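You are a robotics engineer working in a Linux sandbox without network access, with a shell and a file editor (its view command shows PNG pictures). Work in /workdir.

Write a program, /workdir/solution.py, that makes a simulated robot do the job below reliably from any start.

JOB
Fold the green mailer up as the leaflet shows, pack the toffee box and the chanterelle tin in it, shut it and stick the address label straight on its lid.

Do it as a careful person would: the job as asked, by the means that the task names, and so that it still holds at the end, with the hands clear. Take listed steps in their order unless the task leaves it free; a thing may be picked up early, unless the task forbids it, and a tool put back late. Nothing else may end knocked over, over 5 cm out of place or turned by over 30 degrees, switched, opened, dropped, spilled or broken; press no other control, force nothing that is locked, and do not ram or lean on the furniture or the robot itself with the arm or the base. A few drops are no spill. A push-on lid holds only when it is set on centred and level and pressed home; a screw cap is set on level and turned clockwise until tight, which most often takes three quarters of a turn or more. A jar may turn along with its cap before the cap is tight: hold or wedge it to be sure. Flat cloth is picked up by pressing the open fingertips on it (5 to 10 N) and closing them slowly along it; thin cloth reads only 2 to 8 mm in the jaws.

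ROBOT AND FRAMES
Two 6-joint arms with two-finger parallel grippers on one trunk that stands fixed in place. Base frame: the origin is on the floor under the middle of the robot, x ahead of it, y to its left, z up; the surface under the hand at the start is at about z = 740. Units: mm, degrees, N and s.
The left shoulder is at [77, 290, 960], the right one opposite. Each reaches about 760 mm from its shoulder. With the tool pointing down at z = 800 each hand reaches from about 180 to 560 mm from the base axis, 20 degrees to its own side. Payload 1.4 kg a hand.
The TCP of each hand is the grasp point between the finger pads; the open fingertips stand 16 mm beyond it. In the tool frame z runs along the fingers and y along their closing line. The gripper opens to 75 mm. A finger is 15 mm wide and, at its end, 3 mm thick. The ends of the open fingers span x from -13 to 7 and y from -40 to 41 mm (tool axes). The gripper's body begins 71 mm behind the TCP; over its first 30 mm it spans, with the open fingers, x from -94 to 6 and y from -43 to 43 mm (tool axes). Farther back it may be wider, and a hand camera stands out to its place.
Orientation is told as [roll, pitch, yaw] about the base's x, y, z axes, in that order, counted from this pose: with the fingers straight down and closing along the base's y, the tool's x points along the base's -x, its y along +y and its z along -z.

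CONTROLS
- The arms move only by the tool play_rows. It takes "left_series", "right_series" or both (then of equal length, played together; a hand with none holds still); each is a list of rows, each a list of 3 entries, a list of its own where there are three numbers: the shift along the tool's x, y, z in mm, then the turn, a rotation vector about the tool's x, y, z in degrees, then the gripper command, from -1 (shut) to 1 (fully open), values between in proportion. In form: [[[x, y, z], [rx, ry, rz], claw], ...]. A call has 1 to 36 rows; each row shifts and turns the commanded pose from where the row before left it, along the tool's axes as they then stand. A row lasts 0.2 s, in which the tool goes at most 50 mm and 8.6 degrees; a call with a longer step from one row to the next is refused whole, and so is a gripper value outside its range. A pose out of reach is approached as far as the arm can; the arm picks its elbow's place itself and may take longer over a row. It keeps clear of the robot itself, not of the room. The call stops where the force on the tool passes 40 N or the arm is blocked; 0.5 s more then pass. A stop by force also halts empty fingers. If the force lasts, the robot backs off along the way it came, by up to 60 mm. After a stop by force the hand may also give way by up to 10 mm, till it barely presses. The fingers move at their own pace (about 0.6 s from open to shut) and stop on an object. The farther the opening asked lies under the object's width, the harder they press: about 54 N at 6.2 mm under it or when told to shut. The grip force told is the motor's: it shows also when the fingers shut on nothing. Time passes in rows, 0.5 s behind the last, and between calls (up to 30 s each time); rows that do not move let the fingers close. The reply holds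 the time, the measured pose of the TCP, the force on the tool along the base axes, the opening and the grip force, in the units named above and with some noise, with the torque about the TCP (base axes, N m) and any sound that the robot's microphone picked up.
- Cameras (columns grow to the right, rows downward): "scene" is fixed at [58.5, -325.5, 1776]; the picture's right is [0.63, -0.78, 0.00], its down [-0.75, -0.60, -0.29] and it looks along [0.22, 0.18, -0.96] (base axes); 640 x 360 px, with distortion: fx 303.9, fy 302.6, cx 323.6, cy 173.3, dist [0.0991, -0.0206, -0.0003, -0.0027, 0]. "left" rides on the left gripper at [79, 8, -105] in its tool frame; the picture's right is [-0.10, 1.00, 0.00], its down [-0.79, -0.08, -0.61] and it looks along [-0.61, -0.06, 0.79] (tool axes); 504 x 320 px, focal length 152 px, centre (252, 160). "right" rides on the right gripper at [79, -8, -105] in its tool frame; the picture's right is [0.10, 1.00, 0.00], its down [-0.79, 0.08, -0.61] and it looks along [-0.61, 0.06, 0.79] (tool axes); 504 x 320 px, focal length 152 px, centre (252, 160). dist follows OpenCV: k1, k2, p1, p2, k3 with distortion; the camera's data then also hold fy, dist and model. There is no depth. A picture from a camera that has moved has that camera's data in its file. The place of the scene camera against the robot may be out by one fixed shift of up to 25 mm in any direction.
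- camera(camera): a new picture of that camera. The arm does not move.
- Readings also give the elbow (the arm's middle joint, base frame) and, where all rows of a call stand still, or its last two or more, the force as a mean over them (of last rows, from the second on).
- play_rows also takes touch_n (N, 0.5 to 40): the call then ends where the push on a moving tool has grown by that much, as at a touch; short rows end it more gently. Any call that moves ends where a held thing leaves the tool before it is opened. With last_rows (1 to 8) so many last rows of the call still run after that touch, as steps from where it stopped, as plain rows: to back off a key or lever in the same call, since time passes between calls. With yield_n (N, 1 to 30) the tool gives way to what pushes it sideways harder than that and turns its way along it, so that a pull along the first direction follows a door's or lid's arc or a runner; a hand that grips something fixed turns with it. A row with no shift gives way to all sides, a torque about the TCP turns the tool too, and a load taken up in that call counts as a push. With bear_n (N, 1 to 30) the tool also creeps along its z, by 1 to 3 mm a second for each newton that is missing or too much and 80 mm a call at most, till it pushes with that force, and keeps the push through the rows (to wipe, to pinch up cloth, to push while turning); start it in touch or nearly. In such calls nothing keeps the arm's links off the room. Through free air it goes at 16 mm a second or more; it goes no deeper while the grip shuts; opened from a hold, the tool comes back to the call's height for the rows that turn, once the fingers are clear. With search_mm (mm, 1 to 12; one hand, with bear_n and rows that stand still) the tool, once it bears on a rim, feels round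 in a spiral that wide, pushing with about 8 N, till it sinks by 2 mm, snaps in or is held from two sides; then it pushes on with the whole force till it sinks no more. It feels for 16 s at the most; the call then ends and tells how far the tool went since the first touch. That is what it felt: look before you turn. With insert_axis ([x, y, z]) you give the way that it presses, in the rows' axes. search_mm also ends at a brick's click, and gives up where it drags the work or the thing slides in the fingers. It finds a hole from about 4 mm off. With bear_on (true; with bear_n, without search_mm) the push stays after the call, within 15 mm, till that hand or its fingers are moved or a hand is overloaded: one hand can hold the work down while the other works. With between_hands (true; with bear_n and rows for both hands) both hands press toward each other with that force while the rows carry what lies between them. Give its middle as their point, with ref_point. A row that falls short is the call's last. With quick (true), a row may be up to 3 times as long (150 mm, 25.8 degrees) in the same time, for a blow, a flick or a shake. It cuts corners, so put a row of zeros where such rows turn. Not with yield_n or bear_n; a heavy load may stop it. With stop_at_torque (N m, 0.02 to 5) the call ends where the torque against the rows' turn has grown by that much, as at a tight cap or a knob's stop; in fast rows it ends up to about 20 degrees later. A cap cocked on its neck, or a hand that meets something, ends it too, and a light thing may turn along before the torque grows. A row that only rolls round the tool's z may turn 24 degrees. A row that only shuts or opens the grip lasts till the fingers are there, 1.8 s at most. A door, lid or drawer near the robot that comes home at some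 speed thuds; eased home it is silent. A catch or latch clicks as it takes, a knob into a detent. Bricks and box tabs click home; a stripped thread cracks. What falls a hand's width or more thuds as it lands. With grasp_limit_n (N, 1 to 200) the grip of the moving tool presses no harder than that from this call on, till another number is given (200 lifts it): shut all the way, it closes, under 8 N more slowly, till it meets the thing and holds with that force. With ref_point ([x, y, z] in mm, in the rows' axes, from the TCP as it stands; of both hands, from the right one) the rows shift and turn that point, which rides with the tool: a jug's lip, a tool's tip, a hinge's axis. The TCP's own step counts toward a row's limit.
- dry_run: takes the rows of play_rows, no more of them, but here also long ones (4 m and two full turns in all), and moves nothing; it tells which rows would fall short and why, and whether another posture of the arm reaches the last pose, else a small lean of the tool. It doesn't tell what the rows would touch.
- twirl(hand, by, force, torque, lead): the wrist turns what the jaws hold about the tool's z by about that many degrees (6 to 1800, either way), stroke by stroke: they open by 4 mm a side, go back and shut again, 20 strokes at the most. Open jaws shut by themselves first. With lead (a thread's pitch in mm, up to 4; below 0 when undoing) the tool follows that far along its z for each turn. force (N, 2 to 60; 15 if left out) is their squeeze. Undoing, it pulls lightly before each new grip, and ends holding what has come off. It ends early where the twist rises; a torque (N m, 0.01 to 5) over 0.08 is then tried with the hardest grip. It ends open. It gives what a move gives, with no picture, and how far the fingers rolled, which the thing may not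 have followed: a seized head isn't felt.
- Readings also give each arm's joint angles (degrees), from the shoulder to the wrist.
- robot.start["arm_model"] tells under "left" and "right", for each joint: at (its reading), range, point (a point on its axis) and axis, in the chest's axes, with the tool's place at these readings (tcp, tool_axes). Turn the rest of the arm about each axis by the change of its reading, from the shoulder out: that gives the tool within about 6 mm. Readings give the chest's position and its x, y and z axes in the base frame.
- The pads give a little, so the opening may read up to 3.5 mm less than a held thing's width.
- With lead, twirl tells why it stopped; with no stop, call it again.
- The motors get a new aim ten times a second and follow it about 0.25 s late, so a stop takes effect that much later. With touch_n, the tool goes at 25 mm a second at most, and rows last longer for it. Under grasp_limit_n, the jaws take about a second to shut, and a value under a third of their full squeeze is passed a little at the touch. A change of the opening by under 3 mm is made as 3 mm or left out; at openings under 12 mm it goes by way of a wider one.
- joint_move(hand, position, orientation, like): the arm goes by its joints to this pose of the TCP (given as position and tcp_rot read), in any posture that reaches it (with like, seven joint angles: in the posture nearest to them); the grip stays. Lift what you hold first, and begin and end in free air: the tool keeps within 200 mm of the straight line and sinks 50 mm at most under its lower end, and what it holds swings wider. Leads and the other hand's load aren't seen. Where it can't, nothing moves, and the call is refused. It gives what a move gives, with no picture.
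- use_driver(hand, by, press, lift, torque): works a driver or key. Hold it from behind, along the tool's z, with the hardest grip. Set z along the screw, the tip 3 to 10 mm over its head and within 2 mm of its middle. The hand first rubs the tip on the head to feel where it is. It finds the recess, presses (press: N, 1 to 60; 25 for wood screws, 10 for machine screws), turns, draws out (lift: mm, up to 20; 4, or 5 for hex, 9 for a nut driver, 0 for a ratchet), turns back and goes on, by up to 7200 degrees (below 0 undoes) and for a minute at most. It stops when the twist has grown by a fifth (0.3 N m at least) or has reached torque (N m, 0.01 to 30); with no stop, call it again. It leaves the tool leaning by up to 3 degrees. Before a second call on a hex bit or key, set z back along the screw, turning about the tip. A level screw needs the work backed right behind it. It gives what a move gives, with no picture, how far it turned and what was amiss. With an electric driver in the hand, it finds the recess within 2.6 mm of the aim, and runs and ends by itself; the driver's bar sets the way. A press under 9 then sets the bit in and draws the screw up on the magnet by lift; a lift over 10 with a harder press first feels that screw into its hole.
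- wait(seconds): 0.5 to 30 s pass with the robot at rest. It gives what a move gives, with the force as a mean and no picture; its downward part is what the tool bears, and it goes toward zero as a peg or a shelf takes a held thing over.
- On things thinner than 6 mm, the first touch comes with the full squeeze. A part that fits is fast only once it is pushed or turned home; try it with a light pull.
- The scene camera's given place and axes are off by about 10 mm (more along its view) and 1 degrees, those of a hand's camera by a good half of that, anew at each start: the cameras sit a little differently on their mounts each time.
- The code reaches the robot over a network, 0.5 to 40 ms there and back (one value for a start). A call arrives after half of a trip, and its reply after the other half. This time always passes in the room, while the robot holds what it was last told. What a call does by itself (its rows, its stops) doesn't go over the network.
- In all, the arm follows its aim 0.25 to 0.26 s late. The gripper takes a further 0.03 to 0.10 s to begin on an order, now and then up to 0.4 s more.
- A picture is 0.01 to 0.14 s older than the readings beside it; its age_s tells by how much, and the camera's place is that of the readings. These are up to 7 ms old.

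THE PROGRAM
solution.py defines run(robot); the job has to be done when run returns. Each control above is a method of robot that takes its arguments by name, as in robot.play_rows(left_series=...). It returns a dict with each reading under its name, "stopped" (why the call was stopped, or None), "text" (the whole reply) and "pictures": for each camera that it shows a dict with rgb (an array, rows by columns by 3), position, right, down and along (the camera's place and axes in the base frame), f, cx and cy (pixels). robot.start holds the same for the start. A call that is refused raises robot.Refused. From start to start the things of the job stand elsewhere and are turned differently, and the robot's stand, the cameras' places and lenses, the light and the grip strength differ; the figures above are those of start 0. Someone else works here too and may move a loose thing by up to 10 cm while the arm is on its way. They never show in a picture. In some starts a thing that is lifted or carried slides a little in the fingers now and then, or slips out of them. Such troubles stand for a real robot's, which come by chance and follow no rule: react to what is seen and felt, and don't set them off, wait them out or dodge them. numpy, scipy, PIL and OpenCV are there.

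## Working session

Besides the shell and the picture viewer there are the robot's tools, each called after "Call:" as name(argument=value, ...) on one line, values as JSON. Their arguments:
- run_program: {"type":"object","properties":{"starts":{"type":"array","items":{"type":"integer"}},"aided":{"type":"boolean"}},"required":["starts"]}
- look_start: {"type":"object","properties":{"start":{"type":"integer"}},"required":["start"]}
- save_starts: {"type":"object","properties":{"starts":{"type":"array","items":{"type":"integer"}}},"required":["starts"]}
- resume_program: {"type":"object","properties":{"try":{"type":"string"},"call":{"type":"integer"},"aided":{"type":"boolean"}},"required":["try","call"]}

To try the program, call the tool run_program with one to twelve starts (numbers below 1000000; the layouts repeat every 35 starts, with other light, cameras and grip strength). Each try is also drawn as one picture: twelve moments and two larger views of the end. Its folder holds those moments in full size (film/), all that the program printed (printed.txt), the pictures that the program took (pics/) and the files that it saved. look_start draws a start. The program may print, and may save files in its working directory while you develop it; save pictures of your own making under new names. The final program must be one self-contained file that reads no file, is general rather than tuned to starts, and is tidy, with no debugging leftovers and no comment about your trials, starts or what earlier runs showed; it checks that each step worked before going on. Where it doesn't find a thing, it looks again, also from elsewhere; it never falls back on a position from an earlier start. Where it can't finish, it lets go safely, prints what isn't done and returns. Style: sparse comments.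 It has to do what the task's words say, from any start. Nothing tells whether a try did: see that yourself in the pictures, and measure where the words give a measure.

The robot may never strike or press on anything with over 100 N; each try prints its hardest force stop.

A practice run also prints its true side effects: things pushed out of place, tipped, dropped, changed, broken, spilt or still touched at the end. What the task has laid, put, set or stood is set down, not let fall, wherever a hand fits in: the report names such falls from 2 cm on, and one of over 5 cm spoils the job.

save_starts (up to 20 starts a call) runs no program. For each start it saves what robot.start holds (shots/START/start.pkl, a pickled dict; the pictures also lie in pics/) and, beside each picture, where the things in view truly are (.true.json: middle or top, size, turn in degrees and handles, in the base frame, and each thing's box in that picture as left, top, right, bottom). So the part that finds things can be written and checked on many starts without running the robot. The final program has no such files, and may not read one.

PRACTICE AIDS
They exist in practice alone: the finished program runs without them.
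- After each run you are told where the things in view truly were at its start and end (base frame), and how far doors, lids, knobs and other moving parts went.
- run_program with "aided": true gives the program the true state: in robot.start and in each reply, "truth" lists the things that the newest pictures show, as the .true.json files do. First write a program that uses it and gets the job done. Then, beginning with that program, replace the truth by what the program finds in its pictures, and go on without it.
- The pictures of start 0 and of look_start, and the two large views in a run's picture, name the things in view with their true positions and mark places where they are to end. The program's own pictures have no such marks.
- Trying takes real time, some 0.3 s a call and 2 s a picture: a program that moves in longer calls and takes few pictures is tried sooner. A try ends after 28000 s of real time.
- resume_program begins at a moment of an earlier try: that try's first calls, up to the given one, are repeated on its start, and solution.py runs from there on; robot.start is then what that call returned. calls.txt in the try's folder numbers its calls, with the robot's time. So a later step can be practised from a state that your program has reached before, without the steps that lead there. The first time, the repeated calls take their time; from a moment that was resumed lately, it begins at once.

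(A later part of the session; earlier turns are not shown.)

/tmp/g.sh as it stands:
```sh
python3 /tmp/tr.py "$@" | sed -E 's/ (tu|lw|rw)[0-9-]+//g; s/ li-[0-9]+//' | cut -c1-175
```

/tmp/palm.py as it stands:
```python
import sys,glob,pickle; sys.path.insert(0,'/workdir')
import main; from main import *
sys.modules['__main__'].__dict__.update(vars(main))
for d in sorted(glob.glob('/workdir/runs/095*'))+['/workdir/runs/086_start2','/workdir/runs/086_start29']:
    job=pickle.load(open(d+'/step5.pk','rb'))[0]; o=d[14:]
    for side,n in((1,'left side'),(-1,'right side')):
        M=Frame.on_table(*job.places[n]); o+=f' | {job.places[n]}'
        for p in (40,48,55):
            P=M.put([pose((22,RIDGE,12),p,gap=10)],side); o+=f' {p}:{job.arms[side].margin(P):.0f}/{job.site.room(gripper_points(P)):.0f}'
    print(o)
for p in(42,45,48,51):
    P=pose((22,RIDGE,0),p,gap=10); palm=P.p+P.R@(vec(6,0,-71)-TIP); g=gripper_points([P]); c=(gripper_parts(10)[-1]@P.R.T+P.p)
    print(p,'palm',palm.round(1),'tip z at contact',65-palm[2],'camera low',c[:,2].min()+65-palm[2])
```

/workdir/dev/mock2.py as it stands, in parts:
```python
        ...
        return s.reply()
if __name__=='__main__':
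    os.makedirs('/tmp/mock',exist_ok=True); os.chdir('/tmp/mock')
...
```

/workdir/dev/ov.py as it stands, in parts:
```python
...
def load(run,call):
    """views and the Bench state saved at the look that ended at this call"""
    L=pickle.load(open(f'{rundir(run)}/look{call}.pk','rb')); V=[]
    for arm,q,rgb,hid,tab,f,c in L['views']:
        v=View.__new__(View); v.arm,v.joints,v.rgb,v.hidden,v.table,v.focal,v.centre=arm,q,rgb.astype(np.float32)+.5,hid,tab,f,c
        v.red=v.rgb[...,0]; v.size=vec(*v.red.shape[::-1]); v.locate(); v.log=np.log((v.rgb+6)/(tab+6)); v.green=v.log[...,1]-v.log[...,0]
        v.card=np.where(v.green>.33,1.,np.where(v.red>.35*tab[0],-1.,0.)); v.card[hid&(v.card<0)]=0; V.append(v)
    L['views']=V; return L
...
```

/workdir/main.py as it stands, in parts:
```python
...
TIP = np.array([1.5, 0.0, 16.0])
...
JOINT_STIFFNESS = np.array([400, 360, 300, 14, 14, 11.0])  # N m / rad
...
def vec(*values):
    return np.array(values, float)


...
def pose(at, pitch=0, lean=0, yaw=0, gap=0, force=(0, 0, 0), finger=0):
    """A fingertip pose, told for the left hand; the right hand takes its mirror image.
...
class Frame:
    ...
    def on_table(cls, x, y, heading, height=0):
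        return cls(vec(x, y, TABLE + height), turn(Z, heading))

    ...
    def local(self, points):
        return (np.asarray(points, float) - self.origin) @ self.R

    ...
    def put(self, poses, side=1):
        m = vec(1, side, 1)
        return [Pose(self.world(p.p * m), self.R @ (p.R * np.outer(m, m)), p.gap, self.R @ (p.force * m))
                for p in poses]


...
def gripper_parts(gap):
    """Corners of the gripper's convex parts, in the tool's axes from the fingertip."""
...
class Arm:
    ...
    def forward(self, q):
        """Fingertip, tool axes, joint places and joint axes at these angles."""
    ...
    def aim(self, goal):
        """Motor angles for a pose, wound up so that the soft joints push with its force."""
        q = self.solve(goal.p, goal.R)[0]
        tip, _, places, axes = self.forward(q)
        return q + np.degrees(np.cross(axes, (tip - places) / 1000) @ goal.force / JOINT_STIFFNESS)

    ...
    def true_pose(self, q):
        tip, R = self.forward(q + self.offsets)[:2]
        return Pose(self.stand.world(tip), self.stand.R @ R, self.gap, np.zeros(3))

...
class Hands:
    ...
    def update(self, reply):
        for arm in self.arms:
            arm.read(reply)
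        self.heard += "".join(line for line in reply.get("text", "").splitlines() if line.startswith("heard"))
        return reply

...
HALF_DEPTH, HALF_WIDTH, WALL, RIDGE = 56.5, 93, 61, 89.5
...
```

```bash
cd /workdir; cat src/d_plan.py; sed -n 1,110p src/b_vision.py
```

```text
# ------------------------------------------------------- where to do the work

def both_sides(**angles):
    return {f"{hand} {name.replace('_', ' ')}": angle for name, angle in angles.items() for hand in ("left", "right")}


WALLS_UP = {"front": 83, "back": 90, "lid": -35, "tuck": 10, **both_sides(front_ear=0, back_ear=-35)}
EARS_IN = {**WALLS_UP, **both_sides(front_ear=85, back_ear=85)}
LOCKED = both_sides(outer=90, ridge=90, inner=90)
TRAY = {**EARS_IN, **LOCKED, "front": 90, "back": 89}
SHUT = {**TRAY, **both_sides(wing=90), "lid": 90, "tuck": 90}

Stage = namedtuple("Stage", "strokes folds headings carrier")
FACING, ACROSS = range(-45, 46, 5), range(70, 111, 5)
NUDGING = Stage([FRONT_HOLD, FRONT_NUDGE], {}, ACROSS, None)
STAGES = {
    "front wall": Stage([FRONT_HOLD, FRONT_RAISE, LEFT_PINCH], {}, ACROSS, None),
    "back wall": Stage([TUCK_HOLD, TUCK_NUDGE, BACK_HOLD, BACK_RAISE, crease_back(160)], {"front": 83}, ACROSS, LEFT_PINCH),
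    "right ears": Stage([fold_ear(RIGHT, 1, -40), fold_ear(RIGHT, -1), RIGHT_PINCH], WALLS_UP, FACING, LEFT_PINCH),
    "left side": Stage([fold_ear(LEFT, 1, -40), fold_ear(LEFT, -1), level_ear(80), slip_under(LEFT),
                        roll_wall(LEFT), SIDE_HOLD],
                       EARS_IN, FACING, RIGHT_PINCH),
    "right side": Stage([slip_under(RIGHT), roll_wall(RIGHT)],
                        {**TRAY, "right outer": 0, "right ridge": 0, "right inner": 0}, FACING, SIDE_HOLD),
    "packing": Stage([lay_in(15, 3, 60), grab_lid(-30)], TRAY, FACING, SIDE_HOLD),
    "flaps": Stage([fold_tuck(), fold_wing(LEFT), fold_wing(RIGHT)], {**TRAY, "lid": LID_WORK}, FACING, grab_lid(-30)),
    "shutting": Stage([BACKSTOP, tuck_in(0, 70), press_lid()], SHUT, FACING, fold_wing(LEFT)),
}


def labelling(yaw):
    return Stage([lay_label(yaw), BOX_HOLD, wipe(-24), wipe(24)], SHUT, FACING, None)


def stage_moves(stage):
    held = [(stage.carrier.side, stage.carrier.work[-1:] + stage.carrier.leave)] if stage.carrier else []
    return held + [(stroke.side, stroke.poses) for stroke in stage.strokes]


def placed(points, places):
    """Points of a frame on the table, for each of the frame's places (x, y, heading)."""
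    return np.swapaxes(spins(places) @ points.T, 1, 2) + lifted(places[:, :2], TABLE)[:, None]


def spins(places):
    return Rotation.from_rotvec(places[:, 2:] * Z, degrees=True).as_matrix()


def box_distance(points, low, high):
    beyond = np.maximum(low - points, points - high)
    return norm(np.maximum(beyond, 0)) + np.minimum(beyond.max(-1), 0)


def thinned(points, cell=14):
    return points[np.unique(np.round(points / cell), axis=0, return_index=True)[1]]


class Site:
    """Rates places for the mailer by the arms' reach and by the room left to all that stands around."""

    def __init__(self, arms, label, edges, blank):
        self.arms, self.label, self.edges = arms, label, edges
        # The leaflet stands at the back of the table, somewhere beyond the blank.
        self.far = max(600, card_points(blank, {})[:, 0].max() + 20, 800 - self.inland(400 * X))

    def inland(self, points):
        return -(points[..., :2] @ self.edges[:, :2].T + self.edges[:, 2]).max(-1)

    def room(self, points, feeder=True):
        rooms = [self.far - points[..., 0] + 0.25 * (points[..., 2] - TABLE), points[..., 0] - 70,
                 box_distance(points, (-200, -430, PLATFORM_BOTTOM), (PLATFORM_FRONT, 430, PLATFORM_TOP)) - 15]
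        if feeder:
            local = self.label.local(points)
            rooms += [box_distance(local, (-35, -60, -200), (87, 60, 0)), box_distance(local, (-57, -38, -4), (0, 38, 4))]
        return np.min(rooms, axis=(0, -1))

    def reach(self, moves, places):
        margins = [self.arms[side].solve(placed(np.array([p.p for p in poses]), places),
                                         spins(places)[:, None] @ np.array([p.R for p in poses]))[1].min(1)
                   for side, poses in moves]
        return np.min(margins, axis=0)

    @staticmethod
    def cloud(moves, folds):
        points = np.vstack([card_points(LOCAL, folds)] + [gripper_points(poses) for _, poses in moves])
        return thinned(points[(points[:, 2] < 125) | (points[:, 0] > 100)])

    def rate(self, moves, folds, places):
        score = 2 * np.minimum(self.reach(moves, places), 10) + np.minimum(self.inland(places) - 85, 0) / 2
        cloud = self.cloud(moves, folds)
        for part in np.array_split(np.arange(len(places)), len(places) // 100 + 1):
            score[part] += np.minimum(self.room(placed(cloud, places[part])), 20)
        return score

    def choose(self, stage, previous=None):
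        moves = stage_moves(stage)
        places = grid(np.arange(350, 500, 12.0), np.arange(-200, 261, 15.0), stage.headings)
        liking = -np.abs(places - (385, -100, np.median(stage.headings))) @ (0.015, 0.012, 0.06)
        shortlist = np.argsort(-2 * np.minimum(self.reach(moves, places), 10) - liking)[:2500]
        places, score = places[shortlist], self.rate(moves, stage.folds, places[shortlist]) + liking[shortlist]
        if stage.carrier:
            best = np.argsort(-score)[:150]
            places, carry = places[best], [(stage.carrier.side, stage.carrier.work[-1:])]
            way = [self.rate(carry, stage.folds, previous + (places - previous) * t) for t in (0.2, 0.4, 0.6, 0.8)]
            score = score[best] + np.min(way, axis=0)
        if previous is not None:
            score -= 0.02 * norm(places - previous)
        return places[score.argmax()]

    def route(self, start, goal, folds, goods=()):
        """Places from start to goal, turning about the blank's middle where there is room."""
        def middles(places, sign):
            return places + sign * (spins(places) @ (45 * X))

        rim, best = card_points(LOCAL, folds)[::2], (np.inf, None)
        spin = wrap(goal[2] - start[2])
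        first, last = middles(np.array([start, goal]), 1)
        for heading in start[2] + spin, start[2] + spin - np.copysign(360, spin):
            end = vec(*last[:2], heading)
            vias = [[vec(x, y, start[2]), vec(x, y, heading)] for x, y in grid(range(320, 481, 15), range(-150, 281, 20))]
            for via in [[], *vias]:
                path = interpolated([first, *via, end])
                points = placed(rim, middles(path, -1))
                rooms = np.min([self.room(points)] + [norm(points - good.origin).min(1) - 55 for good in goods], axis=0)
                cost = (20 * max(0, min(18, rooms[0], rooms[-1]) - rooms.min()) + np.maximum(18 - rooms, 0).mean()
                        + len(path) + 0.3 * points[..., 1].max() * (not goods) + np.maximum(150 - self.inland(path), 0).mean() / 2)
                best = min(best, (cost, middles(path, -1)), key=lambda option: option[0])
        return best[1]


# -------------------------------------------------------------- the mailer
# Its frame: origin under the middle of the floor, x toward the lid, y to the left.

HALF_DEPTH, HALF_WIDTH, WALL, RIDGE = 56.5, 93, 61, 89.5
LID_DEPTH, LID_HALF_WIDTH, LID_HEIGHT = 110.5, 82.5, 64
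TUCK_HINGE, TUCK = 228, 52


def mailer_panels():
    """name: (parent, point on the hinge, hinge axis, outline in the flat blank)"""
    def both(half):
        return half + [(x, -y) for x, y in half[::-1]]

    panels = {
        "floor": (None, None, None, both([(-56.5, 93), (56.5, 93)])),
        "front": ("floor", (-56.5, 0), Y, both([(-117.5, 90), (-56.5, 90)])),
        "back": ("floor", (56.5, 0), -Y, both([(56.5, 90), (117.5, 90)])),
        "lid": ("back", (117.5, 0), -Y, both([(117.5, 82.5), (228, 82.5)])),
        "tuck": ("lid", (228, 0), -Y, both([(228, 78), (262, 78), (271, 75.5), (277.5, 69), (280, 60)])),
    }
    ear = [(59, 90), (59, 140.5), (99.5, 140.5), (114.5, 115.5), (114.5, 90)]
    wing = [(119.5, 82.5), (122.5, 96), (129.5, 108), (144, 122.5), (163, 133), (201.5, 133), (218.5, 82.5)]
    for hand, s in (("left ", 1), ("right ", -1)):
        for name, parent, hinge, outline in (
                ("front ear", "front", 90, [(-x, y) for x, y in ear]),
                ("back ear", "back", 90, ear),
                ("wing", "lid", 82.5, wing),
                ("outer", "floor", 93, [(-57, 93), (57, 93), (57, 154), (-57, 154)]),
                ("ridge", hand + "outer", 154, [(-53.5, 154), (53.5, 154), (53.5, 161), (-53.5, 161)]),
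                ("inner", hand + "ridge", 161, [(-53.5, 161), (53.5, 161), (51.5, 220.5), (-51.5, 220.5)])):
            panels[hand + name] = (parent, (0, s * hinge), s * X, [(x, s * y) for x, y in outline])
    return panels


PANELS = mailer_panels()


def lifted(points, z):
    return np.c_[points, np.broadcast_to(z, len(points))].astype(float)


def border(outline, spacing=6):
    """Points along an outline, and its direction at each."""
    corners = np.array(outline, float)
    points, directions = [], []
    for a, b in zip(corners, np.roll(corners, -1, 0)):
        n = max(1, int(norm(b - a) / spacing))
        points.append(a + (b - a) * ((np.arange(n) + 0.5) / n)[:, None])
        directions.append(np.tile((b - a) / norm(b - a), (n, 1)))
    return np.vstack(points), np.vstack(directions)


def interior(outline, spacing=24):
    corners = np.array(outline, np.float32)
    points = grid(*[np.linspace(a + 3, b - 3, int((b - a) / spacing) + 1) for a, b in zip(corners.min(0), corners.max(0))])
    return points[[cv2.pointPolygonTest(corners, tuple(map(float, p)), False) > 0 for p in points]]


BORDERS = {name: border(panel[3]) for name, panel in PANELS.items()}
INTERIORS = {name: interior(panel[3]) for name, panel in PANELS.items()}
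SLABS = {name: np.vstack([lifted(panel[3], z) for z in (-1.5, 1.5)]) for name, panel in PANELS.items()}


def panel_frames(frame, folds):
    frames = {"floor": frame.sub((0, 0, 1.5))}
    for name, (parent, hinge, axis, _) in list(PANELS.items())[1:]:
        frames[name] = frames[parent]
        if folds.get(name):
            R, point = turn(axis, folds[name]), vec(*hinge, 0)
            frames[name] = Frame(frames[parent].world(point - R @ point), frames[parent].R @ R)
    return frames


def card_points(frame, folds, rim=True):
    return np.vstack([f.world(lifted(BORDERS[name][0][::2] if rim else INTERIORS[name], 0))
                      for name, f in panel_frames(frame, folds).items()])


# ------------------------------------------------------------------ vision

class View:
    """A picture from a hand's camera."""

    def __init__(self, hands, arm):
        picture = hands.robot.camera(camera=arm.name)["pictures"][arm.name]
        told = camera_frame(picture)
        R = told.R @ arm.seat.R.T
        self.arm, self.joints = arm, arm.inverse(told.origin - R @ arm.seat.origin, R)[0]
        self.focal, self.centre = picture["f"], vec(picture["cx"], picture["cy"]) - 0.5
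        self.rgb = cv2.GaussianBlur(picture["rgb"].astype(np.float32), (0, 0), 0.7)
        self.red = self.rgb[..., 0]
        self.size = vec(*self.red.shape[::-1])
        self.locate()
        self.hidden = cv2.dilate(self.paint(arm.hull()[:6] + hands.other(arm).hull()), np.ones((5, 5), np.uint8)) > 0
        # Colours are told against the table's, which takes out the light and the camera's cast.
        seen = self.rgb[~self.hidden & (self.paint([block([200, 620], [-450, 450], [TABLE])]) > 0)]
        if arm.table is not None:
            ratio = np.log((seen + 6) / (arm.table + 6))
            seen = seen[(np.ptp(ratio, axis=1) < 0.1) & (ratio[:, 0] > -0.5)]
        self.table = np.median(seen[seen[:, 0] >= np.percentile(seen[:, 0], 70)], axis=0) if len(seen) > 500 else arm.table
        arm.table = self.table if arm.table is None else arm.table
        self.log = np.log((self.rgb + 6) / (self.table + 6))
        self.green = self.log[..., 1] - self.log[..., 0]
        self.card = np.where(self.green > 0.33, 1.0, np.where(self.red > 0.35 * self.table[0], -1.0, 0.0))
        self.card[self.hidden & (self.card < 0)] = 0

    def locate(self):
        hand = self.arm.true_pose(self.joints)
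        seat, mount = self.arm.seat, self.arm.mount
        self.in_hand = Frame(seat.origin + mount[:3], turn(mount[3:]) @ seat.R)
```

```bash
cd /workdir; cat /tmp/tr.py; ls runs | tail -12; cat /tmp/rolls.py; cat dev/hooks.py; python3 /tmp/palm.py
```

```text
# trace: python3 /tmp/tr.py run from to  -> truth folds + hand tips per call
import sys; A=sys.argv[1:]; sys.argv=['x']; exec(open('/workdir/dev/ov.py').read())
d=rundir(A[0]); st,lg=pickle.load(open(d+'/rec.pk','rb')); n0=len(open(d+'/calls.txt').read().strip().split('\n'))-len(lg)
class R: truth={}
r=R(); r.truth={}
for t in st.get('truth',[]): r.truth[t['name'].replace('green mailer ','')]=t
for i,(n,k,rep) in enumerate(lg,n0+1):
    for t in rep.get('truth',[]): r.truth[t['name'].replace('green mailer ','')]=t
    if int(A[1])<=i<=int(A[2]) and n!='camera':
        M=Frame.on_table(*truth(r)); o=''
        for h in('left','right'):
            if n!='play_rows' or h+'_series' in k:
                Rm=Rotation.from_euler('xyz',rep[h+'_tcp_rot'],degrees=True).as_matrix()@POINTING_DOWN
                o+=f" {h[0]}{M.local(np.array(rep[h+'_position'])+Rm@TIP).round()} F{(np.array(rep[h+'_contact_force'])@M.R).round()} g{rep[h+'_finger_gap']}"
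        print(i,n[:4],o,truth(r),tfolds(r),rep['stopped'] or '')
087_start1
088_start28
089_start29
090_start2
091_start2
092_start2
093_start2
094_start29
095_start14
095_start17
095_start21
095_start5
import glob,pickle,sys
T=['front wall','back wall','lid','S front ear','S back ear','S outer wall','S wall top','S inner wall']
for d in sorted(glob.glob('/workdir/runs/*')):
    if int(d[14:17])<int(sys.argv[1]): continue
    try: st,lg=pickle.load(open(d+'/rec.pk','rb'))
    except Exception as e: continue
    tr={t['name'].replace('green mailer ',''):t for t in st.get('truth',[])}; prev={}
    for i,(n,k,rep) in enumerate(lg):
        for t in rep.get('truth',[]): tr[t['name'].replace('green mailer ','')]=t
        for S in('left','right'):
            try: v=[tr[a.replace('S',S)]['now'] for a in T]
            except KeyError: continue
            p=prev.get(S,[0]*8); prev[S]=v
            if i and v[5]>80 and (abs(v[6]-p[6])>4 or abs(v[7]-p[7])>5) and n=='play_rows': print(d[14:],S[0],i,v,'click' if 'click' in rep['text'] else '')
import pickle,glob,time,os
np.set_printoptions(precision=1,suppress=True,linewidth=170)
class Rec:
    def __init__(s,robot,n=0):
        s.r=robot; s.n=n; s.Refused=robot.Refused; s.log=[]; s.truth={}
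        s.start=dict(robot.start); s.note(s.start)
        if 'arm_model' not in s.start: s.start['arm_model']=pickle.load(open('/workdir/shots/10/start.pkl','rb'))['arm_model']
    def note(s,r):
        s.last=r
        s.seen={t['name'].replace('green mailer ',''):t for t in r.get('truth',[])}; s.truth.update(s.seen)
    def __getattr__(s,name):
        if name.startswith('__'): raise AttributeError(name)
        def call(**kw):
            r=getattr(s.r,name)(**kw); s.n+=1; s.note(r)
            s.log.append((name,kw,r))
            extra=[l for l in r['text'].split('\n') if l and not l.startswith(('clock','left_','right_','chest','left joints','right joints','stops so far'))]
            if extra and name!='camera': log('  >',s.n,[e[:160] for e in extra])
            return r
        return call
    def save(s): pickle.dump((s.start,s.log),open('rec.pk','wb'))
class Replay:
    Refused=RuntimeError
    def __init__(s,run):
        s.start,s.log=pickle.load(open(run+'/rec.pk','rb')); s.i=0
    def __getattr__(s,name):
        def call(**kw):
            n,k,r=s.log[s.i]; s.i+=1; assert n==name,(n,name,s.i); return r
        return call
095_start14 | [434. 130.   0.] 40:41/111 48:33/106 55:28/109 | [386. 205.   0.] 40:36/63 48:45/59 55:42/63
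095_start17 | [362. -35. -15.] 40:50/61 48:42/57 55:37/62 | [386.  85.   0.] 40:60/63 48:53/59 55:47/63
095_start21 | [374. 115. -10.] 40:31/65 48:24/61 55:19/65 | [386.  70.  10.] 40:61/77 48:54/73 55:48/76
095_start5 | [434.  -5.   0.] 40:58/111 48:51/106 55:45/109 | [386.  70.   0.] 40:60/63 48:53/59 55:48/63
086_start2 | [398. -50. -10.] 40:59/89 48:51/85 55:46/87 | [398. -20. -15.] 40:47/51 48:42/47 55:38/52
086_start29 | [434. 145.   0.] 40:41/111 48:33/106 55:28/109 | [386. 205.   0.] 40:35/63 48:45/59 55:42/63
42 palm [-39.6  89.5  61.6] tip z at contact 3.3574879120815595 camera low 23.65292294111176
45 palm [-42.7  89.5  58.3] tip z at contact 6.663690552109827 camera low 19.038059222874423
48 palm [-45.7  89.5  54.9] tip z at contact 10.129788961427614 camera low 14.549173989531816
51 palm [-48.4  89.5  51.3] tip z at contact 13.746282805220517 camera low 10.19857096349002
```

```bash
cd /workdir; grep -n "" runs/095_start21/log.txt | sed -n '/== 6/,$p' | cut -c1-220 | head -50
```

```text
96:== 6 fold the left side wall
97: [181] look True [375. 114. -10.] d [ 2. -4. -0.] err [-22.  -1.   0.] [(92, 0.87)] fr90/90 ba77/78 li-35/-38 tu10/10 lfe85/80 rfe85/79 lbe85/73 rbe83/78
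98: [182] l  off [-1.7  0.   2.8] F [ 0. -0. -2.] felt [-1.  1.  9.] gap 1.9
99: [186] look True [374. 117. -10.] d [-1.  2.  0.] err [-23.   2.   0.] [(182, 0.94)] fr91/90 ba88/89 li-36/-38 tu9/10 lfe85/80 rfe86/79 lbe85/73 rbe82/78
100: [187] r  off [4.5 1.1 3. ] F [0. 0. 2.] felt [-3. -2.  0.] gap 2.2
101: [189] r  off [-0.8 -5.4 -1.5] F [ 0.  0. -8.] felt [-1. -5. 13.] gap 2.2
102: [190] l  off [-4.2 -4.1  2.5] F [-0. -3. -1.] felt [-2.  2.  0.] gap 73.9
103: [192] l  off [-4.8 -1.   0.6] F [ 0.  0. -2.] felt [-2. -1.  2.] gap 8.6
104: [194] r  off [-0.3 -4.3 -1.3] F [ 0.  0. -8.] felt [ 0.  0. 10.] gap 2.2
105: [199] l  off [-13.4   1.7  -3.4] F [  0.   0. -24.] felt [-0. -2. 18.] gap 9.1
106: [207] l  off [-16.9   4.2  -4.2] F [  0.   0. -28.] felt [-1. -1. 23.] gap 8.6
107: [214] l  off [-10.9   3.2  -2.3] F [  0.   0. -22.] felt [ 2. -2. 14.] gap 9.1
108: [222] l  off [-14.7   4.6  -3.5] F [  0.   0. -32.] felt [ 4. -3. 25.] gap 8.5
109:!! [225] Setback: the wall's tabs did not click home.
110: [233] look True [374. 117. -10.] d [ 0. -0. -0.] err [-21.   1.   0.] [(230, 0.73), (231, 0.7), (228, 0.71), (231, 0.7)] fr85/82 ba81/82 li-35/-38 tu9/10 lfe85/80 rfe85/79 lbe84/80 rbe81/78 lo87/51
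111: [236] look True [372. 117. -10.] d [-1.  1. -0.] err [-23.   1.  -0.] [(218, 0.72), (215, 0.72)] fr84/82 ba82/82 li-37/-38 tu10/10 lfe85/80 rfe85/79 lbe84/80 rbe80/78 lo88/51
112: [237] r  off [ 0.5 -2.5 -1.1] F [ 0.  0. -8.] felt [-2. -1.  8.] gap 2.2
113: [239] look True [371. 116. -11.] d [-2. -1. -1.] err [-23.  -1.   0.] [(73, 0.67), (24, 0.19)] fr90/90 ba80/81 li-37/-38 tu10/10 lfe85/86 rfe85/79 lbe84/78 rbe82/78 lo88/48
114: [240] l  off [17.4 42.3 13.4] F [ 0.  0. -6.] felt [ 5. 10.  8.] gap 3.0
115:!! [240] Setback: the jaws missed the card.
116: [248] look True [372. 112. -11.] d [ 1. -4.  0.] err [-22.  -1.   1.] [(204, 0.64), (203, 0.64)] fr85/82 ba84/86 li-35/-37 tu10/10 lfe85/80 rfe85/79 lbe84/61 rbe80/78 lo90/13
117: [251] look True [371. 113. -11.] d [-1.  1. -0.] err [-23.   0.   1.] [(222, 0.63), (216, 0.64)] fr84/82 ba85/86 li-38/-37 tu11/10 lfe85/80 rfe85/79 lbe84/61 rbe79/78 lo94/13
118: [252] r  off [-0.2 -2.1 -0.2] F [ 0.  0. -8.] felt [-2.  1.  8.] gap 2.4
119: [254] look True [369. 113. -12.] d [-2.  0. -1.] err [-22.   0.  -0.] [(76, 0.72), (8, 0.11)] fr90/90 ba84/84 li-37/-37 tu11/10 lfe85/80 rfe85/79 lbe81/61 rbe79/78 lo92/15
120: [255] l  off [1.7 2.6 2.6] F [ 0.  0. -6.] felt [ 4. -2. -1.] gap 0.0
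121:!! [255] Setback: the jaws missed the card.
122:## 6 FAIL @255 489s [391. 113. -12.] fr90 ba84 li-37 tu10 lfe79 lbe61 lo15 lr38 li69 rfe79 rbe78  
```

```bash
cd /workdir; sh /tmp/g.sh 095_start21 179 226; python3 /tmp/rolls.py 86 | cut -c1-100 | tail -70
```

```text
180 play  l[ 42.  88. 118.] F[ 0.  1. -2.] g44.6 [397. 115. -10.] fr90 ba78 lfe80 lbe73 rfe79 rbe78 
182 play  l[17. 82. 56.] F[-1.  1.  9.] g1.9 [397. 115. -10.] fr90 ba92 lfe80 lbe90 rfe79 rbe78 
183 wait  l[17. 82. 56.] F[-1.  1.  8.] g1.9 r[-67. -38.  42.] F[1. 0. 7.] g2.2 [397. 115. -10.] fr90 ba92 lfe80 lbe90 rfe79 rbe78 
184 play  l[ 22.  83. 117.] F[-1.  0. -2.] g29.9 [397. 115. -10.] fr90 ba89 lfe80 lbe73 rfe79 rbe78 
185 play  l[ -5. 251.  46.] F[-4. -4.  2.] g0.0 [397. 115. -10.] fr90 ba89 lfe80 lbe73 rfe79 rbe78 
187 play  r[-65. -41.  51.] F[-3. -3.  0.] g2.2 [399. 118. -11.] fr89 ba88 lfe80 lbe73 rfe79 rbe78 ro5 
188 play  l[-11. 211.   4.] F[ 3.  4. -2.] g0.0 [398. 115. -11.] fr90 ba87 lfe80 lbe73 lo1 rfe79 rbe78 ro5 
189 play  r[-68. -38.  41.] F[ 0. -5. 13.] g2.2 [397. 111. -11.] fr90 ba87 lfe80 lbe73 lo7 lr4 li3 rfe79 rbe78 
190 play  l[ -6. 106. 104.] F[-2.  2.  0.] g73.9 [397. 111. -11.] fr90 ba87 lfe90 lbe90 lo90 lr17 li13 rfe79 rbe78 
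191 play  l[-8. 90. 63.] F[-3.  1.  2.] g73.9 [397. 111. -11.] fr90 ba87 lfe89 lbe89 lo88 lr66 li56 rfe79 rbe78 
192 play  l[-5. 83. 39.] F[-2. -1.  2.] g8.6 [396. 113. -10.] fr90 ba81 lfe90 lbe90 lo90 lr69 li111 rfe79 rbe78 
193 wait  l[-5. 83. 40.] F[ 1. -3.  0.] g8.5 r[-67. -37.  42.] F[ 0.  1. 10.] g2.2 [396. 113. -10.] fr90 ba82 lfe90 lbe90 lo90 lr69 li111 rfe79 rbe78 
194 play  r[-67. -37.  42.] F[ 0.  0. 10.] g2.2 [396. 113. -10.] fr90 ba82 lfe90 lbe90 lo90 lr69 li111 rfe79 rbe78 
195 play  l[-5. 83. 40.] F[ 1. -1.  0.] g8.5 [396. 113. -10.] fr90 ba82 lfe90 lbe90 lo90 lr69 li111 rfe79 rbe78 
196 play  l[-5. 84. 40.] F[ 2. -2.  0.] g9.0 [396. 113. -10.] fr90 ba82 lfe90 lbe90 lo90 lr69 li111 rfe79 rbe78 
197 wait  l[-5. 84. 40.] F[ 2. -2.  0.] g9.0 r[-67. -37.  42.] F[-0. -1. 10.] g2.2 [396. 113. -10.] fr90 ba82 lfe90 lbe90 lo90 lr69 li111 rfe79 rbe78 
198 play  l[-9. 82. 37.] F[-1. -1.  4.] g9.1 [396. 114. -10.] fr90 ba82 lfe90 lbe90 lo90 lr69 li111 rfe79 rbe78 
199 play  l[-14.  83.  31.] F[ 0. -2. 18.] g9.1 [396. 114. -10.] fr90 ba83 lfe90 lbe90 lo90 lr73 li107 rfe79 rbe78 
200 wait  l[-14.  83.  31.] F[ 1. -3. 18.] g9.1 r[-67. -38.  42.] F[-1.  0. 10.] g2.2 [396. 114. -10.] fr90 ba83 lfe90 lbe90 lo90 lr74 li107 rfe79 rbe78 
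201 play  l[-8. 81. 39.] F[-5. -0.  1.] g14.2 [396. 115. -11.] fr90 ba83 lfe90 lbe90 lo90 lr62 li110 rfe79 rbe78 
202 play  l[-7. 83. 39.] F[-1. -1. -1.] g8.6 [396. 115. -11.] fr90 ba83 lfe90 lbe90 lo90 lr65 li115 rfe79 rbe78 
203 play  l[-7. 83. 39.] F[-0. -1.  0.] g8.6 [396. 115. -11.] fr90 ba83 lfe90 lbe90 lo90 lr65 li115 rfe79 rbe78 
204 wait  l[-7. 83. 39.] F[-1. -1. -0.] g8.6 r[-66. -39.  42.] F[-0. -1.  7.] g2.2 [396. 115. -11.] fr90 ba83 lfe90 lbe90 lo90 lr65 li115 rfe79 rbe78 
205 play  l[-9. 83. 37.] F[ 2. -1.  9.] g8.6 [395. 116. -10.] fr90 ba83 lfe90 lbe90 lo90 lr65 li115 rfe79 rbe78 
206 play  l[-15.  83.  31.] F[-0. -3. 24.] g8.6 [395. 116. -10.] fr90 ba83 lfe90 lbe90 lo90 lr66 li114 rfe79 rbe78 
207 play  l[-16.  83.  29.] F[-1. -2. 23.] g8.6 [395. 116. -10.] fr90 ba83 lfe90 lbe90 lo90 lr67 li113 rfe79 rbe78 
208 wait  l[-16.  83.  29.] F[-0. -2. 23.] g8.6 r[-65. -38.  42.] F[0. 1. 7.] g2.2 [395. 116. -10.] fr90 ba83 lfe90 lbe90 lo90 lr67 li113 rfe79 rbe78 
209 play  l[-5. 81. 39.] F[ 2. -2. -3.] g13.9 [395. 116. -10.] fr90 ba83 lfe90 lbe90 lo90 lr61 li112 rfe79 rbe78 
210 play  l[-5. 83. 39.] F[-2. -1. -1.] g8.3 [396. 116. -10.] fr90 ba83 lfe90 lbe90 lo90 lr64 li116 rfe79 rbe78 
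211 play  l[-6. 83. 39.] F[-3. -1.  0.] g9.0 [396. 116. -11.] fr90 ba83 lfe90 lbe90 lo90 lr64 li116 rfe79 rbe78 
212 wait  l[-6. 83. 39.] F[-2.  1.  0.] g9.0 r[-65. -39.  42.] F[-0.  1.  7.] g2.2 [396. 116. -11.] fr90 ba83 lfe90 lbe90 lo90 lr64 li116 rfe79 rbe78 
213 play  l[-7. 82. 37.] F[-2.  0.  8.] g9.0 [395. 117. -10.] fr90 ba83 lfe90 lbe90 lo90 lr64 li116 rfe79 rbe78 
214 play  l[-10.  82.  32.] F[ 2. -1. 14.] g9.1 [395. 117. -10.] fr90 ba83 lfe90 lbe90 lo90 lr71 li109 rfe79 rbe78 
215 wait  l[-10.  82.  32.] F[ 3. -2. 14.] g9.1 r[-65. -39.  42.] F[-0.  0.  7.] g2.2 [395. 117. -10.] fr90 ba83 lfe90 lbe90 lo90 lr71 li109 rfe79 rbe78 
216 play  l[-5. 81. 41.] F[-3. -1. -2.] g14.4 [396. 116. -11.] fr90 ba83 lfe90 lbe90 lo90 lr60 li112 rfe79 rbe78 
217 play  l[-3. 83. 41.] F[-4. -0. -0.] g8.3 [396. 116. -11.] fr90 ba83 lfe90 lbe90 lo90 lr63 li117 rfe79 rbe78 
218 play  l[-3. 83. 41.] F[-1. -1. -0.] g8.5 [396. 116. -11.] fr90 ba83 lfe90 lbe90 lo90 lr63 li117 rfe79 rbe78 
219 wait  l[-3. 83. 41.] F[-2. -1.  0.] g8.5 r[-65. -39.  42.] F[-1.  1.  6.] g2.2 [396. 116. -11.] fr90 ba83 lfe90 lbe90 lo90 lr63 li117 rfe79 rbe78 
220 play  l[-6. 82. 40.] F[ 6. -2.  4.] g8.5 [396. 117. -10.] fr90 ba83 lfe90 lbe90 lo90 lr62 li117 rfe79 rbe78 
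221 play  l[-11.  83.  34.] F[ 2. -2. 24.] g8.5 [395. 117. -10.] fr90 ba83 lfe90 lbe90 lo90 lr62 li117 rfe79 rbe78 
222 play  l[-14.  83.  30.] F[ 4. -2. 25.] g8.5 [395. 117. -10.] fr90 ba83 lfe90 lbe90 lo90 lr63 li117 rfe79 rbe78 
223 wait  l[-14.  83.  30.] F[ 3. -2. 26.] g8.5 r[-65. -39.  42.] F[1. 2. 6.] g2.2 [395. 117. -10.] fr90 ba83 lfe90 lbe90 lo90 lr63 li117 rfe79 rbe78 
224 play  l[ 3. 81. 43.] F[-2. -0.  1.] g14.1 [395. 117. -10.] fr90 ba82 lfe90 lbe90 lo90 lr59 li113 rfe79 rbe78 
225 play  l[  7.  84. 110.] F[ 1. -1. -1.] g40.2 [395. 117. -10.] fr90 ba82 lfe86 lbe81 lo51 lr40 li70 rfe79 rbe78 
226 play  l[ 15.  86. 119.] F[-2. -0.  0.] g65.1 [395. 117. -10.] fr90 ba82 lfe86 lbe80 lo51 lr40 li70 rfe79 rbe78 
086_start29 r 342 [89.3, 91.1, 68.3, 89.5, 89.5, 89.6, 93.4, 85.9] 
089_start29 r 3 [88.9, 88.7, -39.9, 89.5, 89.5, 89.6, 80.8, 98.5] 
090_start2 l 10 [89.8, 85.6, -31.8, 90.0, 90.0, 90.4, 62.7, 12.1] 
090_start2 l 11 [89.8, 85.6, -31.8, 89.8, 89.9, 90.3, 68.9, 33.3] 
090_start2 l 12 [89.8, 82.7, -31.8, 89.6, 89.6, 90.0, 68.9, 111.2] 
091_start2 l 10 [89.4, 86.0, -31.8, 89.4, 89.1, 88.1, 18.6, 5.7] 
091_start2 l 12 [89.4, 86.0, -31.8, 90.0, 90.1, 90.4, 30.2, 11.8] 
091_start2 l 13 [89.5, 86.0, -31.8, 90.0, 90.1, 90.4, 38.3, 12.6] 
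091_start2 l 14 [89.5, 86.0, -31.8, 90.0, 90.1, 90.4, 51.6, 12.6] 
091_start2 l 15 [89.5, 86.0, -31.8, 90.0, 90.0, 90.4, 60.8, 12.6] 
091_start2 l 16 [89.5, 86.0, -31.8, 89.9, 89.9, 90.4, 67.6, 14.2] 
091_start2 l 18 [89.5, 86.0, -31.8, 89.9, 89.9, 90.3, 75.9, 24.7] 
091_start2 l 19 [89.5, 86.0, -31.8, 89.8, 89.9, 90.3, 81.7, 38.6] 
091_start2 l 20 [89.5, 83.6, -31.8, 89.7, 89.7, 90.1, 86.8, 45.7] 
091_start2 l 22 [89.5, 84.1, -31.8, 89.6, 89.5, 89.9, 90.2, 57.2] 
091_start2 l 23 [89.5, 84.3, -31.8, 89.5, 89.5, 89.8, 90.9, 65.9] 
091_start2 l 24 [89.5, 84.4, -31.8, 89.5, 89.4, 89.5, 91.4, 71.0] 
091_start2 l 26 [89.5, 84.4, -31.8, 89.5, 89.4, 89.3, 85.0, 80.6] 
091_start2 l 27 [89.4, 84.4, -31.8, 89.5, 89.5, 89.8, 69.6, 108.6] 
092_start2 l 10 [89.4, 86.2, -31.8, 89.6, 89.6, 90.1, 14.5, 5.3] 
092_start2 l 11 [89.4, 86.2, -31.8, 90.0, 90.0, 90.4, 19.1, 8.1] 
092_start2 l 12 [89.4, 86.2, -31.8, 90.0, 90.1, 90.4, 28.5, 12.3] 
092_start2 l 13 [89.4, 86.2, -31.8, 90.0, 90.0, 90.4, 44.9, 11.9] 
092_start2 l 14 [89.4, 86.2, -31.8, 89.8, 89.8, 90.3, 60.5, 11.6] 
092_start2 l 15 [89.4, 86.2, -31.8, 89.8, 89.8, 90.3, 69.1, 16.4] 
092_start2 l 16 [89.5, 86.2, -31.8, 89.6, 89.6, 90.0, 76.7, 24.3] 
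092_start2 l 17 [89.5, 86.2, -31.8, 89.5, 89.4, 89.6, 83.5, 36.4] 
092_start2 l 18 [89.5, 86.2, -31.8, 89.3, 89.1, 87.9, 91.1, 34.6] 
092_start2 l 20 [89.5, 84.2, -31.8, 89.4, 89.2, 88.0, 92.0, 39.9] 
092_start2 l 21 [89.5, 84.3, -31.8, 89.4, 89.4, 88.3, 92.4, 47.4] 
092_start2 l 22 [89.5, 84.4, -31.8, 89.4, 89.7, 88.8, 92.5, 62.5] 
092_start2 l 23 [89.5, 84.5, -31.8, 89.4, 89.6, 89.1, 92.5, 70.2] 
092_start2 l 24 [89.4, 84.5, -31.8, 89.6, 89.6, 90.0, 68.2, 111.8] 
092_start2 l 28 [89.5, 84.5, -31.8, 89.5, 89.5, 89.7, 78.6, 101.7] 
093_start2 l 10 [89.3, 85.9, -31.8, 89.8, 89.9, 90.3, 22.6, 5.7] 
093_start2 l 11 [89.4, 85.9, -31.8, 89.6, 89.6, 90.0, 88.8, 35.0] 
093_start2 l 12 [89.3, 85.4, -31.8, 89.6, 89.5, 90.0, 69.0, 111.0] 
093_start2 l 18 [89.2, 85.4, -31.8, 89.5, 89.5, 89.8, 77.2, 103.1] 
093_start2 r 56 [89.3, 88.2, -31.7, 89.9, 89.9, 90.3, 25.1, 5.9] 
093_start2 r 57 [88.6, 88.2, -31.7, 89.1, 89.1, 85.6, 74.9, 57.6] 
093_start2 r 58 [86.4, 88.2, -31.7, 89.8, 89.8, 90.3, 69.4, 110.7] 
093_start2 r 64 [86.6, 88.2, -31.7, 89.6, 89.6, 90.1, 79.7, 100.6] click
095_start14 l 179 [89.5, 89.4, -38.5, 90.0, 90.0, 90.4, 20.4, 13.5] 
095_start14 l 180 [89.6, 84.3, -38.5, 89.8, 89.8, 90.2, 76.8, 46.8] 
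095_start14 l 181 [89.5, 84.5, -38.5, 90.0, 90.0, 90.4, 75.5, 93.7] 
095_start14 l 183 [88.9, 84.5, -38.5, 89.5, 89.5, 89.8, 74.9, 105.3] 
095_start14 l 187 [88.9, 87.6, -38.5, 89.6, 89.6, 90.0, 80.2, 100.1] click
095_start14 r 204 [88.7, 88.1, -38.2, 89.8, 89.8, 90.3, 24.9, 8.6] 
095_start14 r 206 [88.8, 89.4, -38.2, 89.6, 89.6, 90.0, 69.4, 110.7] 
095_start14 r 213 [88.8, 89.4, -38.2, 89.5, 89.5, 89.7, 81.0, 99.3] click
095_start17 l 164 [89.4, 89.2, -35.3, 90.0, 90.1, 90.4, 16.3, 13.0] 
095_start17 l 165 [89.5, 89.2, -35.3, 90.0, 102.2, 90.4, 59.5, 59.7] 
095_start17 l 166 [88.1, 83.0, -35.3, 89.5, 89.5, 89.9, 70.7, 109.4] 
095_start17 l 173 [88.7, 87.3, -35.3, 89.5, 89.5, 89.7, 80.3, 100.1] click
095_start17 r 211 [89.4, 88.3, -35.0, 89.5, 89.6, 89.9, 16.6, 5.3] 
095_start17 r 212 [88.1, 88.3, -35.0, 89.0, 89.0, 84.8, 75.2, 52.6] 
095_start17 r 213 [85.9, 88.3, -35.0, 89.5, 89.5, 90.0, 68.2, 111.8] 
095_start17 r 219 [86.6, 88.3, -35.0, 89.5, 89.5, 89.7, 80.3, 100.1] click
095_start21 l 189 [89.9, 86.7, -37.5, 90.0, 90.1, 90.4, 17.1, 13.2] 
095_start21 l 190 [90.0, 86.7, -37.5, 89.4, 89.1, 88.2, 66.3, 56.0] 
095_start21 l 191 [90.1, 81.0, -37.5, 89.5, 90.0, 89.9, 69.3, 110.6] 
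095_start21 l 200 [90.0, 82.9, -37.5, 89.5, 89.5, 89.6, 62.3, 109.8] 
095_start21 l 208 [89.8, 82.7, -37.5, 89.5, 89.5, 89.7, 61.0, 111.7] 
095_start21 l 213 [89.9, 82.7, -37.5, 89.6, 89.5, 90.0, 70.7, 109.4] 
095_start21 l 215 [89.7, 82.6, -37.5, 89.5, 89.5, 89.7, 59.8, 111.7] 
095_start21 l 216 [89.7, 82.6, -37.5, 89.8, 89.8, 90.3, 63.0, 116.8] 
095_start5 l 162 [89.7, 82.5, -35.3, 90.0, 90.0, 90.4, 18.9, 11.2] 
095_start5 l 163 [89.7, 85.6, -35.3, 90.2, 107.6, 90.5, 64.6, 52.9] 
095_start5 l 164 [89.7, 85.8, -35.3, 89.5, 89.5, 89.6, 86.3, 78.4] 
095_start5 l 167 [89.7, 85.8, -35.3, 89.3, 89.2, 87.6, 79.0, 68.7] 
```

```bash
cd /workdir; cat > /tmp/lev.py <<'E'
import sys,glob,pickle; sys.path.insert(0,'/workdir')
import main; from main import *
sys.modules['__main__'].__dict__.update(vars(main))
np.set_printoptions(precision=1,suppress=True)
job=pickle.load(open('/workdir/runs/095_start21/step5.pk','rb'))[0]
a=job.arms[1]; print(a.links,a.hand)
M=Frame.on_table(*job.places['left side'])
# static equilibrium with the palm on the ridge: how hard does it press, and where are the tips?
def eq(z,F,pitch=48,x=32,top=65,mu=0):
    g=M.put([pose((x,RIDGE,z),pitch,gap=9,force=(0,0,-F))])[0]; qc=a.aim(g); f=0; q=qc.copy()
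    for _ in range(200):
        t,R,pl,ax=a.forward(q); palm=t+R@(vec(6,0,-71)-TIP)
        q=qc+np.degrees(np.cross(ax,(palm-pl)/1000)@(f*Z)/JOINT_STIFFNESS)
        P=a.true_pose(q); pz=M.local(P.p+P.R@(vec(6,0,-71)-TIP))
        f=max(0,f+0.3*(top-pz[2]))
    cam=M.local(gripper_parts(10)[-1]@P.R.T+P.p)[:,2].min()
    return round(f,1),M.local(P.p),pz,round(cam,1)
for z,F in((10,0),(10,15),(10,20),(8,15),(8,20),(5,15),(5,20),(2,15),(0,15),(0,10),(-5,10)): print(z,F,*eq(z,F))
E
python3 /tmp/lev.py; cat /tmp/sub.py
```

```text
[264.  252.3  74. ] [ 45.5   0.1 182.3]
10 0 0.1 [32.2 89.5 10.2] [-35.5  89.5  65. ] 14.5
10 15 23.6 [30.5 88.8  9.5] [-36.7  89.2  65. ] 15.3
10 20 31.5 [29.8 88.6  9.2] [-37.1  89.   65. ] 15.6
8 15 25.0 [34.4 88.3 10.7] [-33.7  88.7  65. ] 13.8
8 20 32.8 [33.8 88.  10.4] [-34.1  88.6  65. ] 14.0
5 15 27.1 [40.  87.5 12.5] [-29.5  88.1  65. ] 11.5
5 20 34.6 [39.5 87.2 12.2] [-29.8  87.9  65. ] 11.8
2 15 29.0 [45.4 86.7 14.2] [-25.4  87.5  65. ] 9.4
0 15 30.2 [48.8 86.1 15.4] [-22.8  87.1  65. ] 8.0
0 10 23.0 [49.2 86.5 15.6] [-22.5  87.3  65. ] 7.8
-5 10 26.0 [57.3 85.3 18.5] [-16.3  86.3  65. ] 4.5
def sub(f,a,b):
    f='/workdir/src/'+[n for n in __import__('os').listdir('/workdir/src') if n.startswith(f)][0]
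    s=open(f).read(); assert s.count(a)==1,(f,a,s.count(a)); open(f,'w').write(s.replace(a,b))
```

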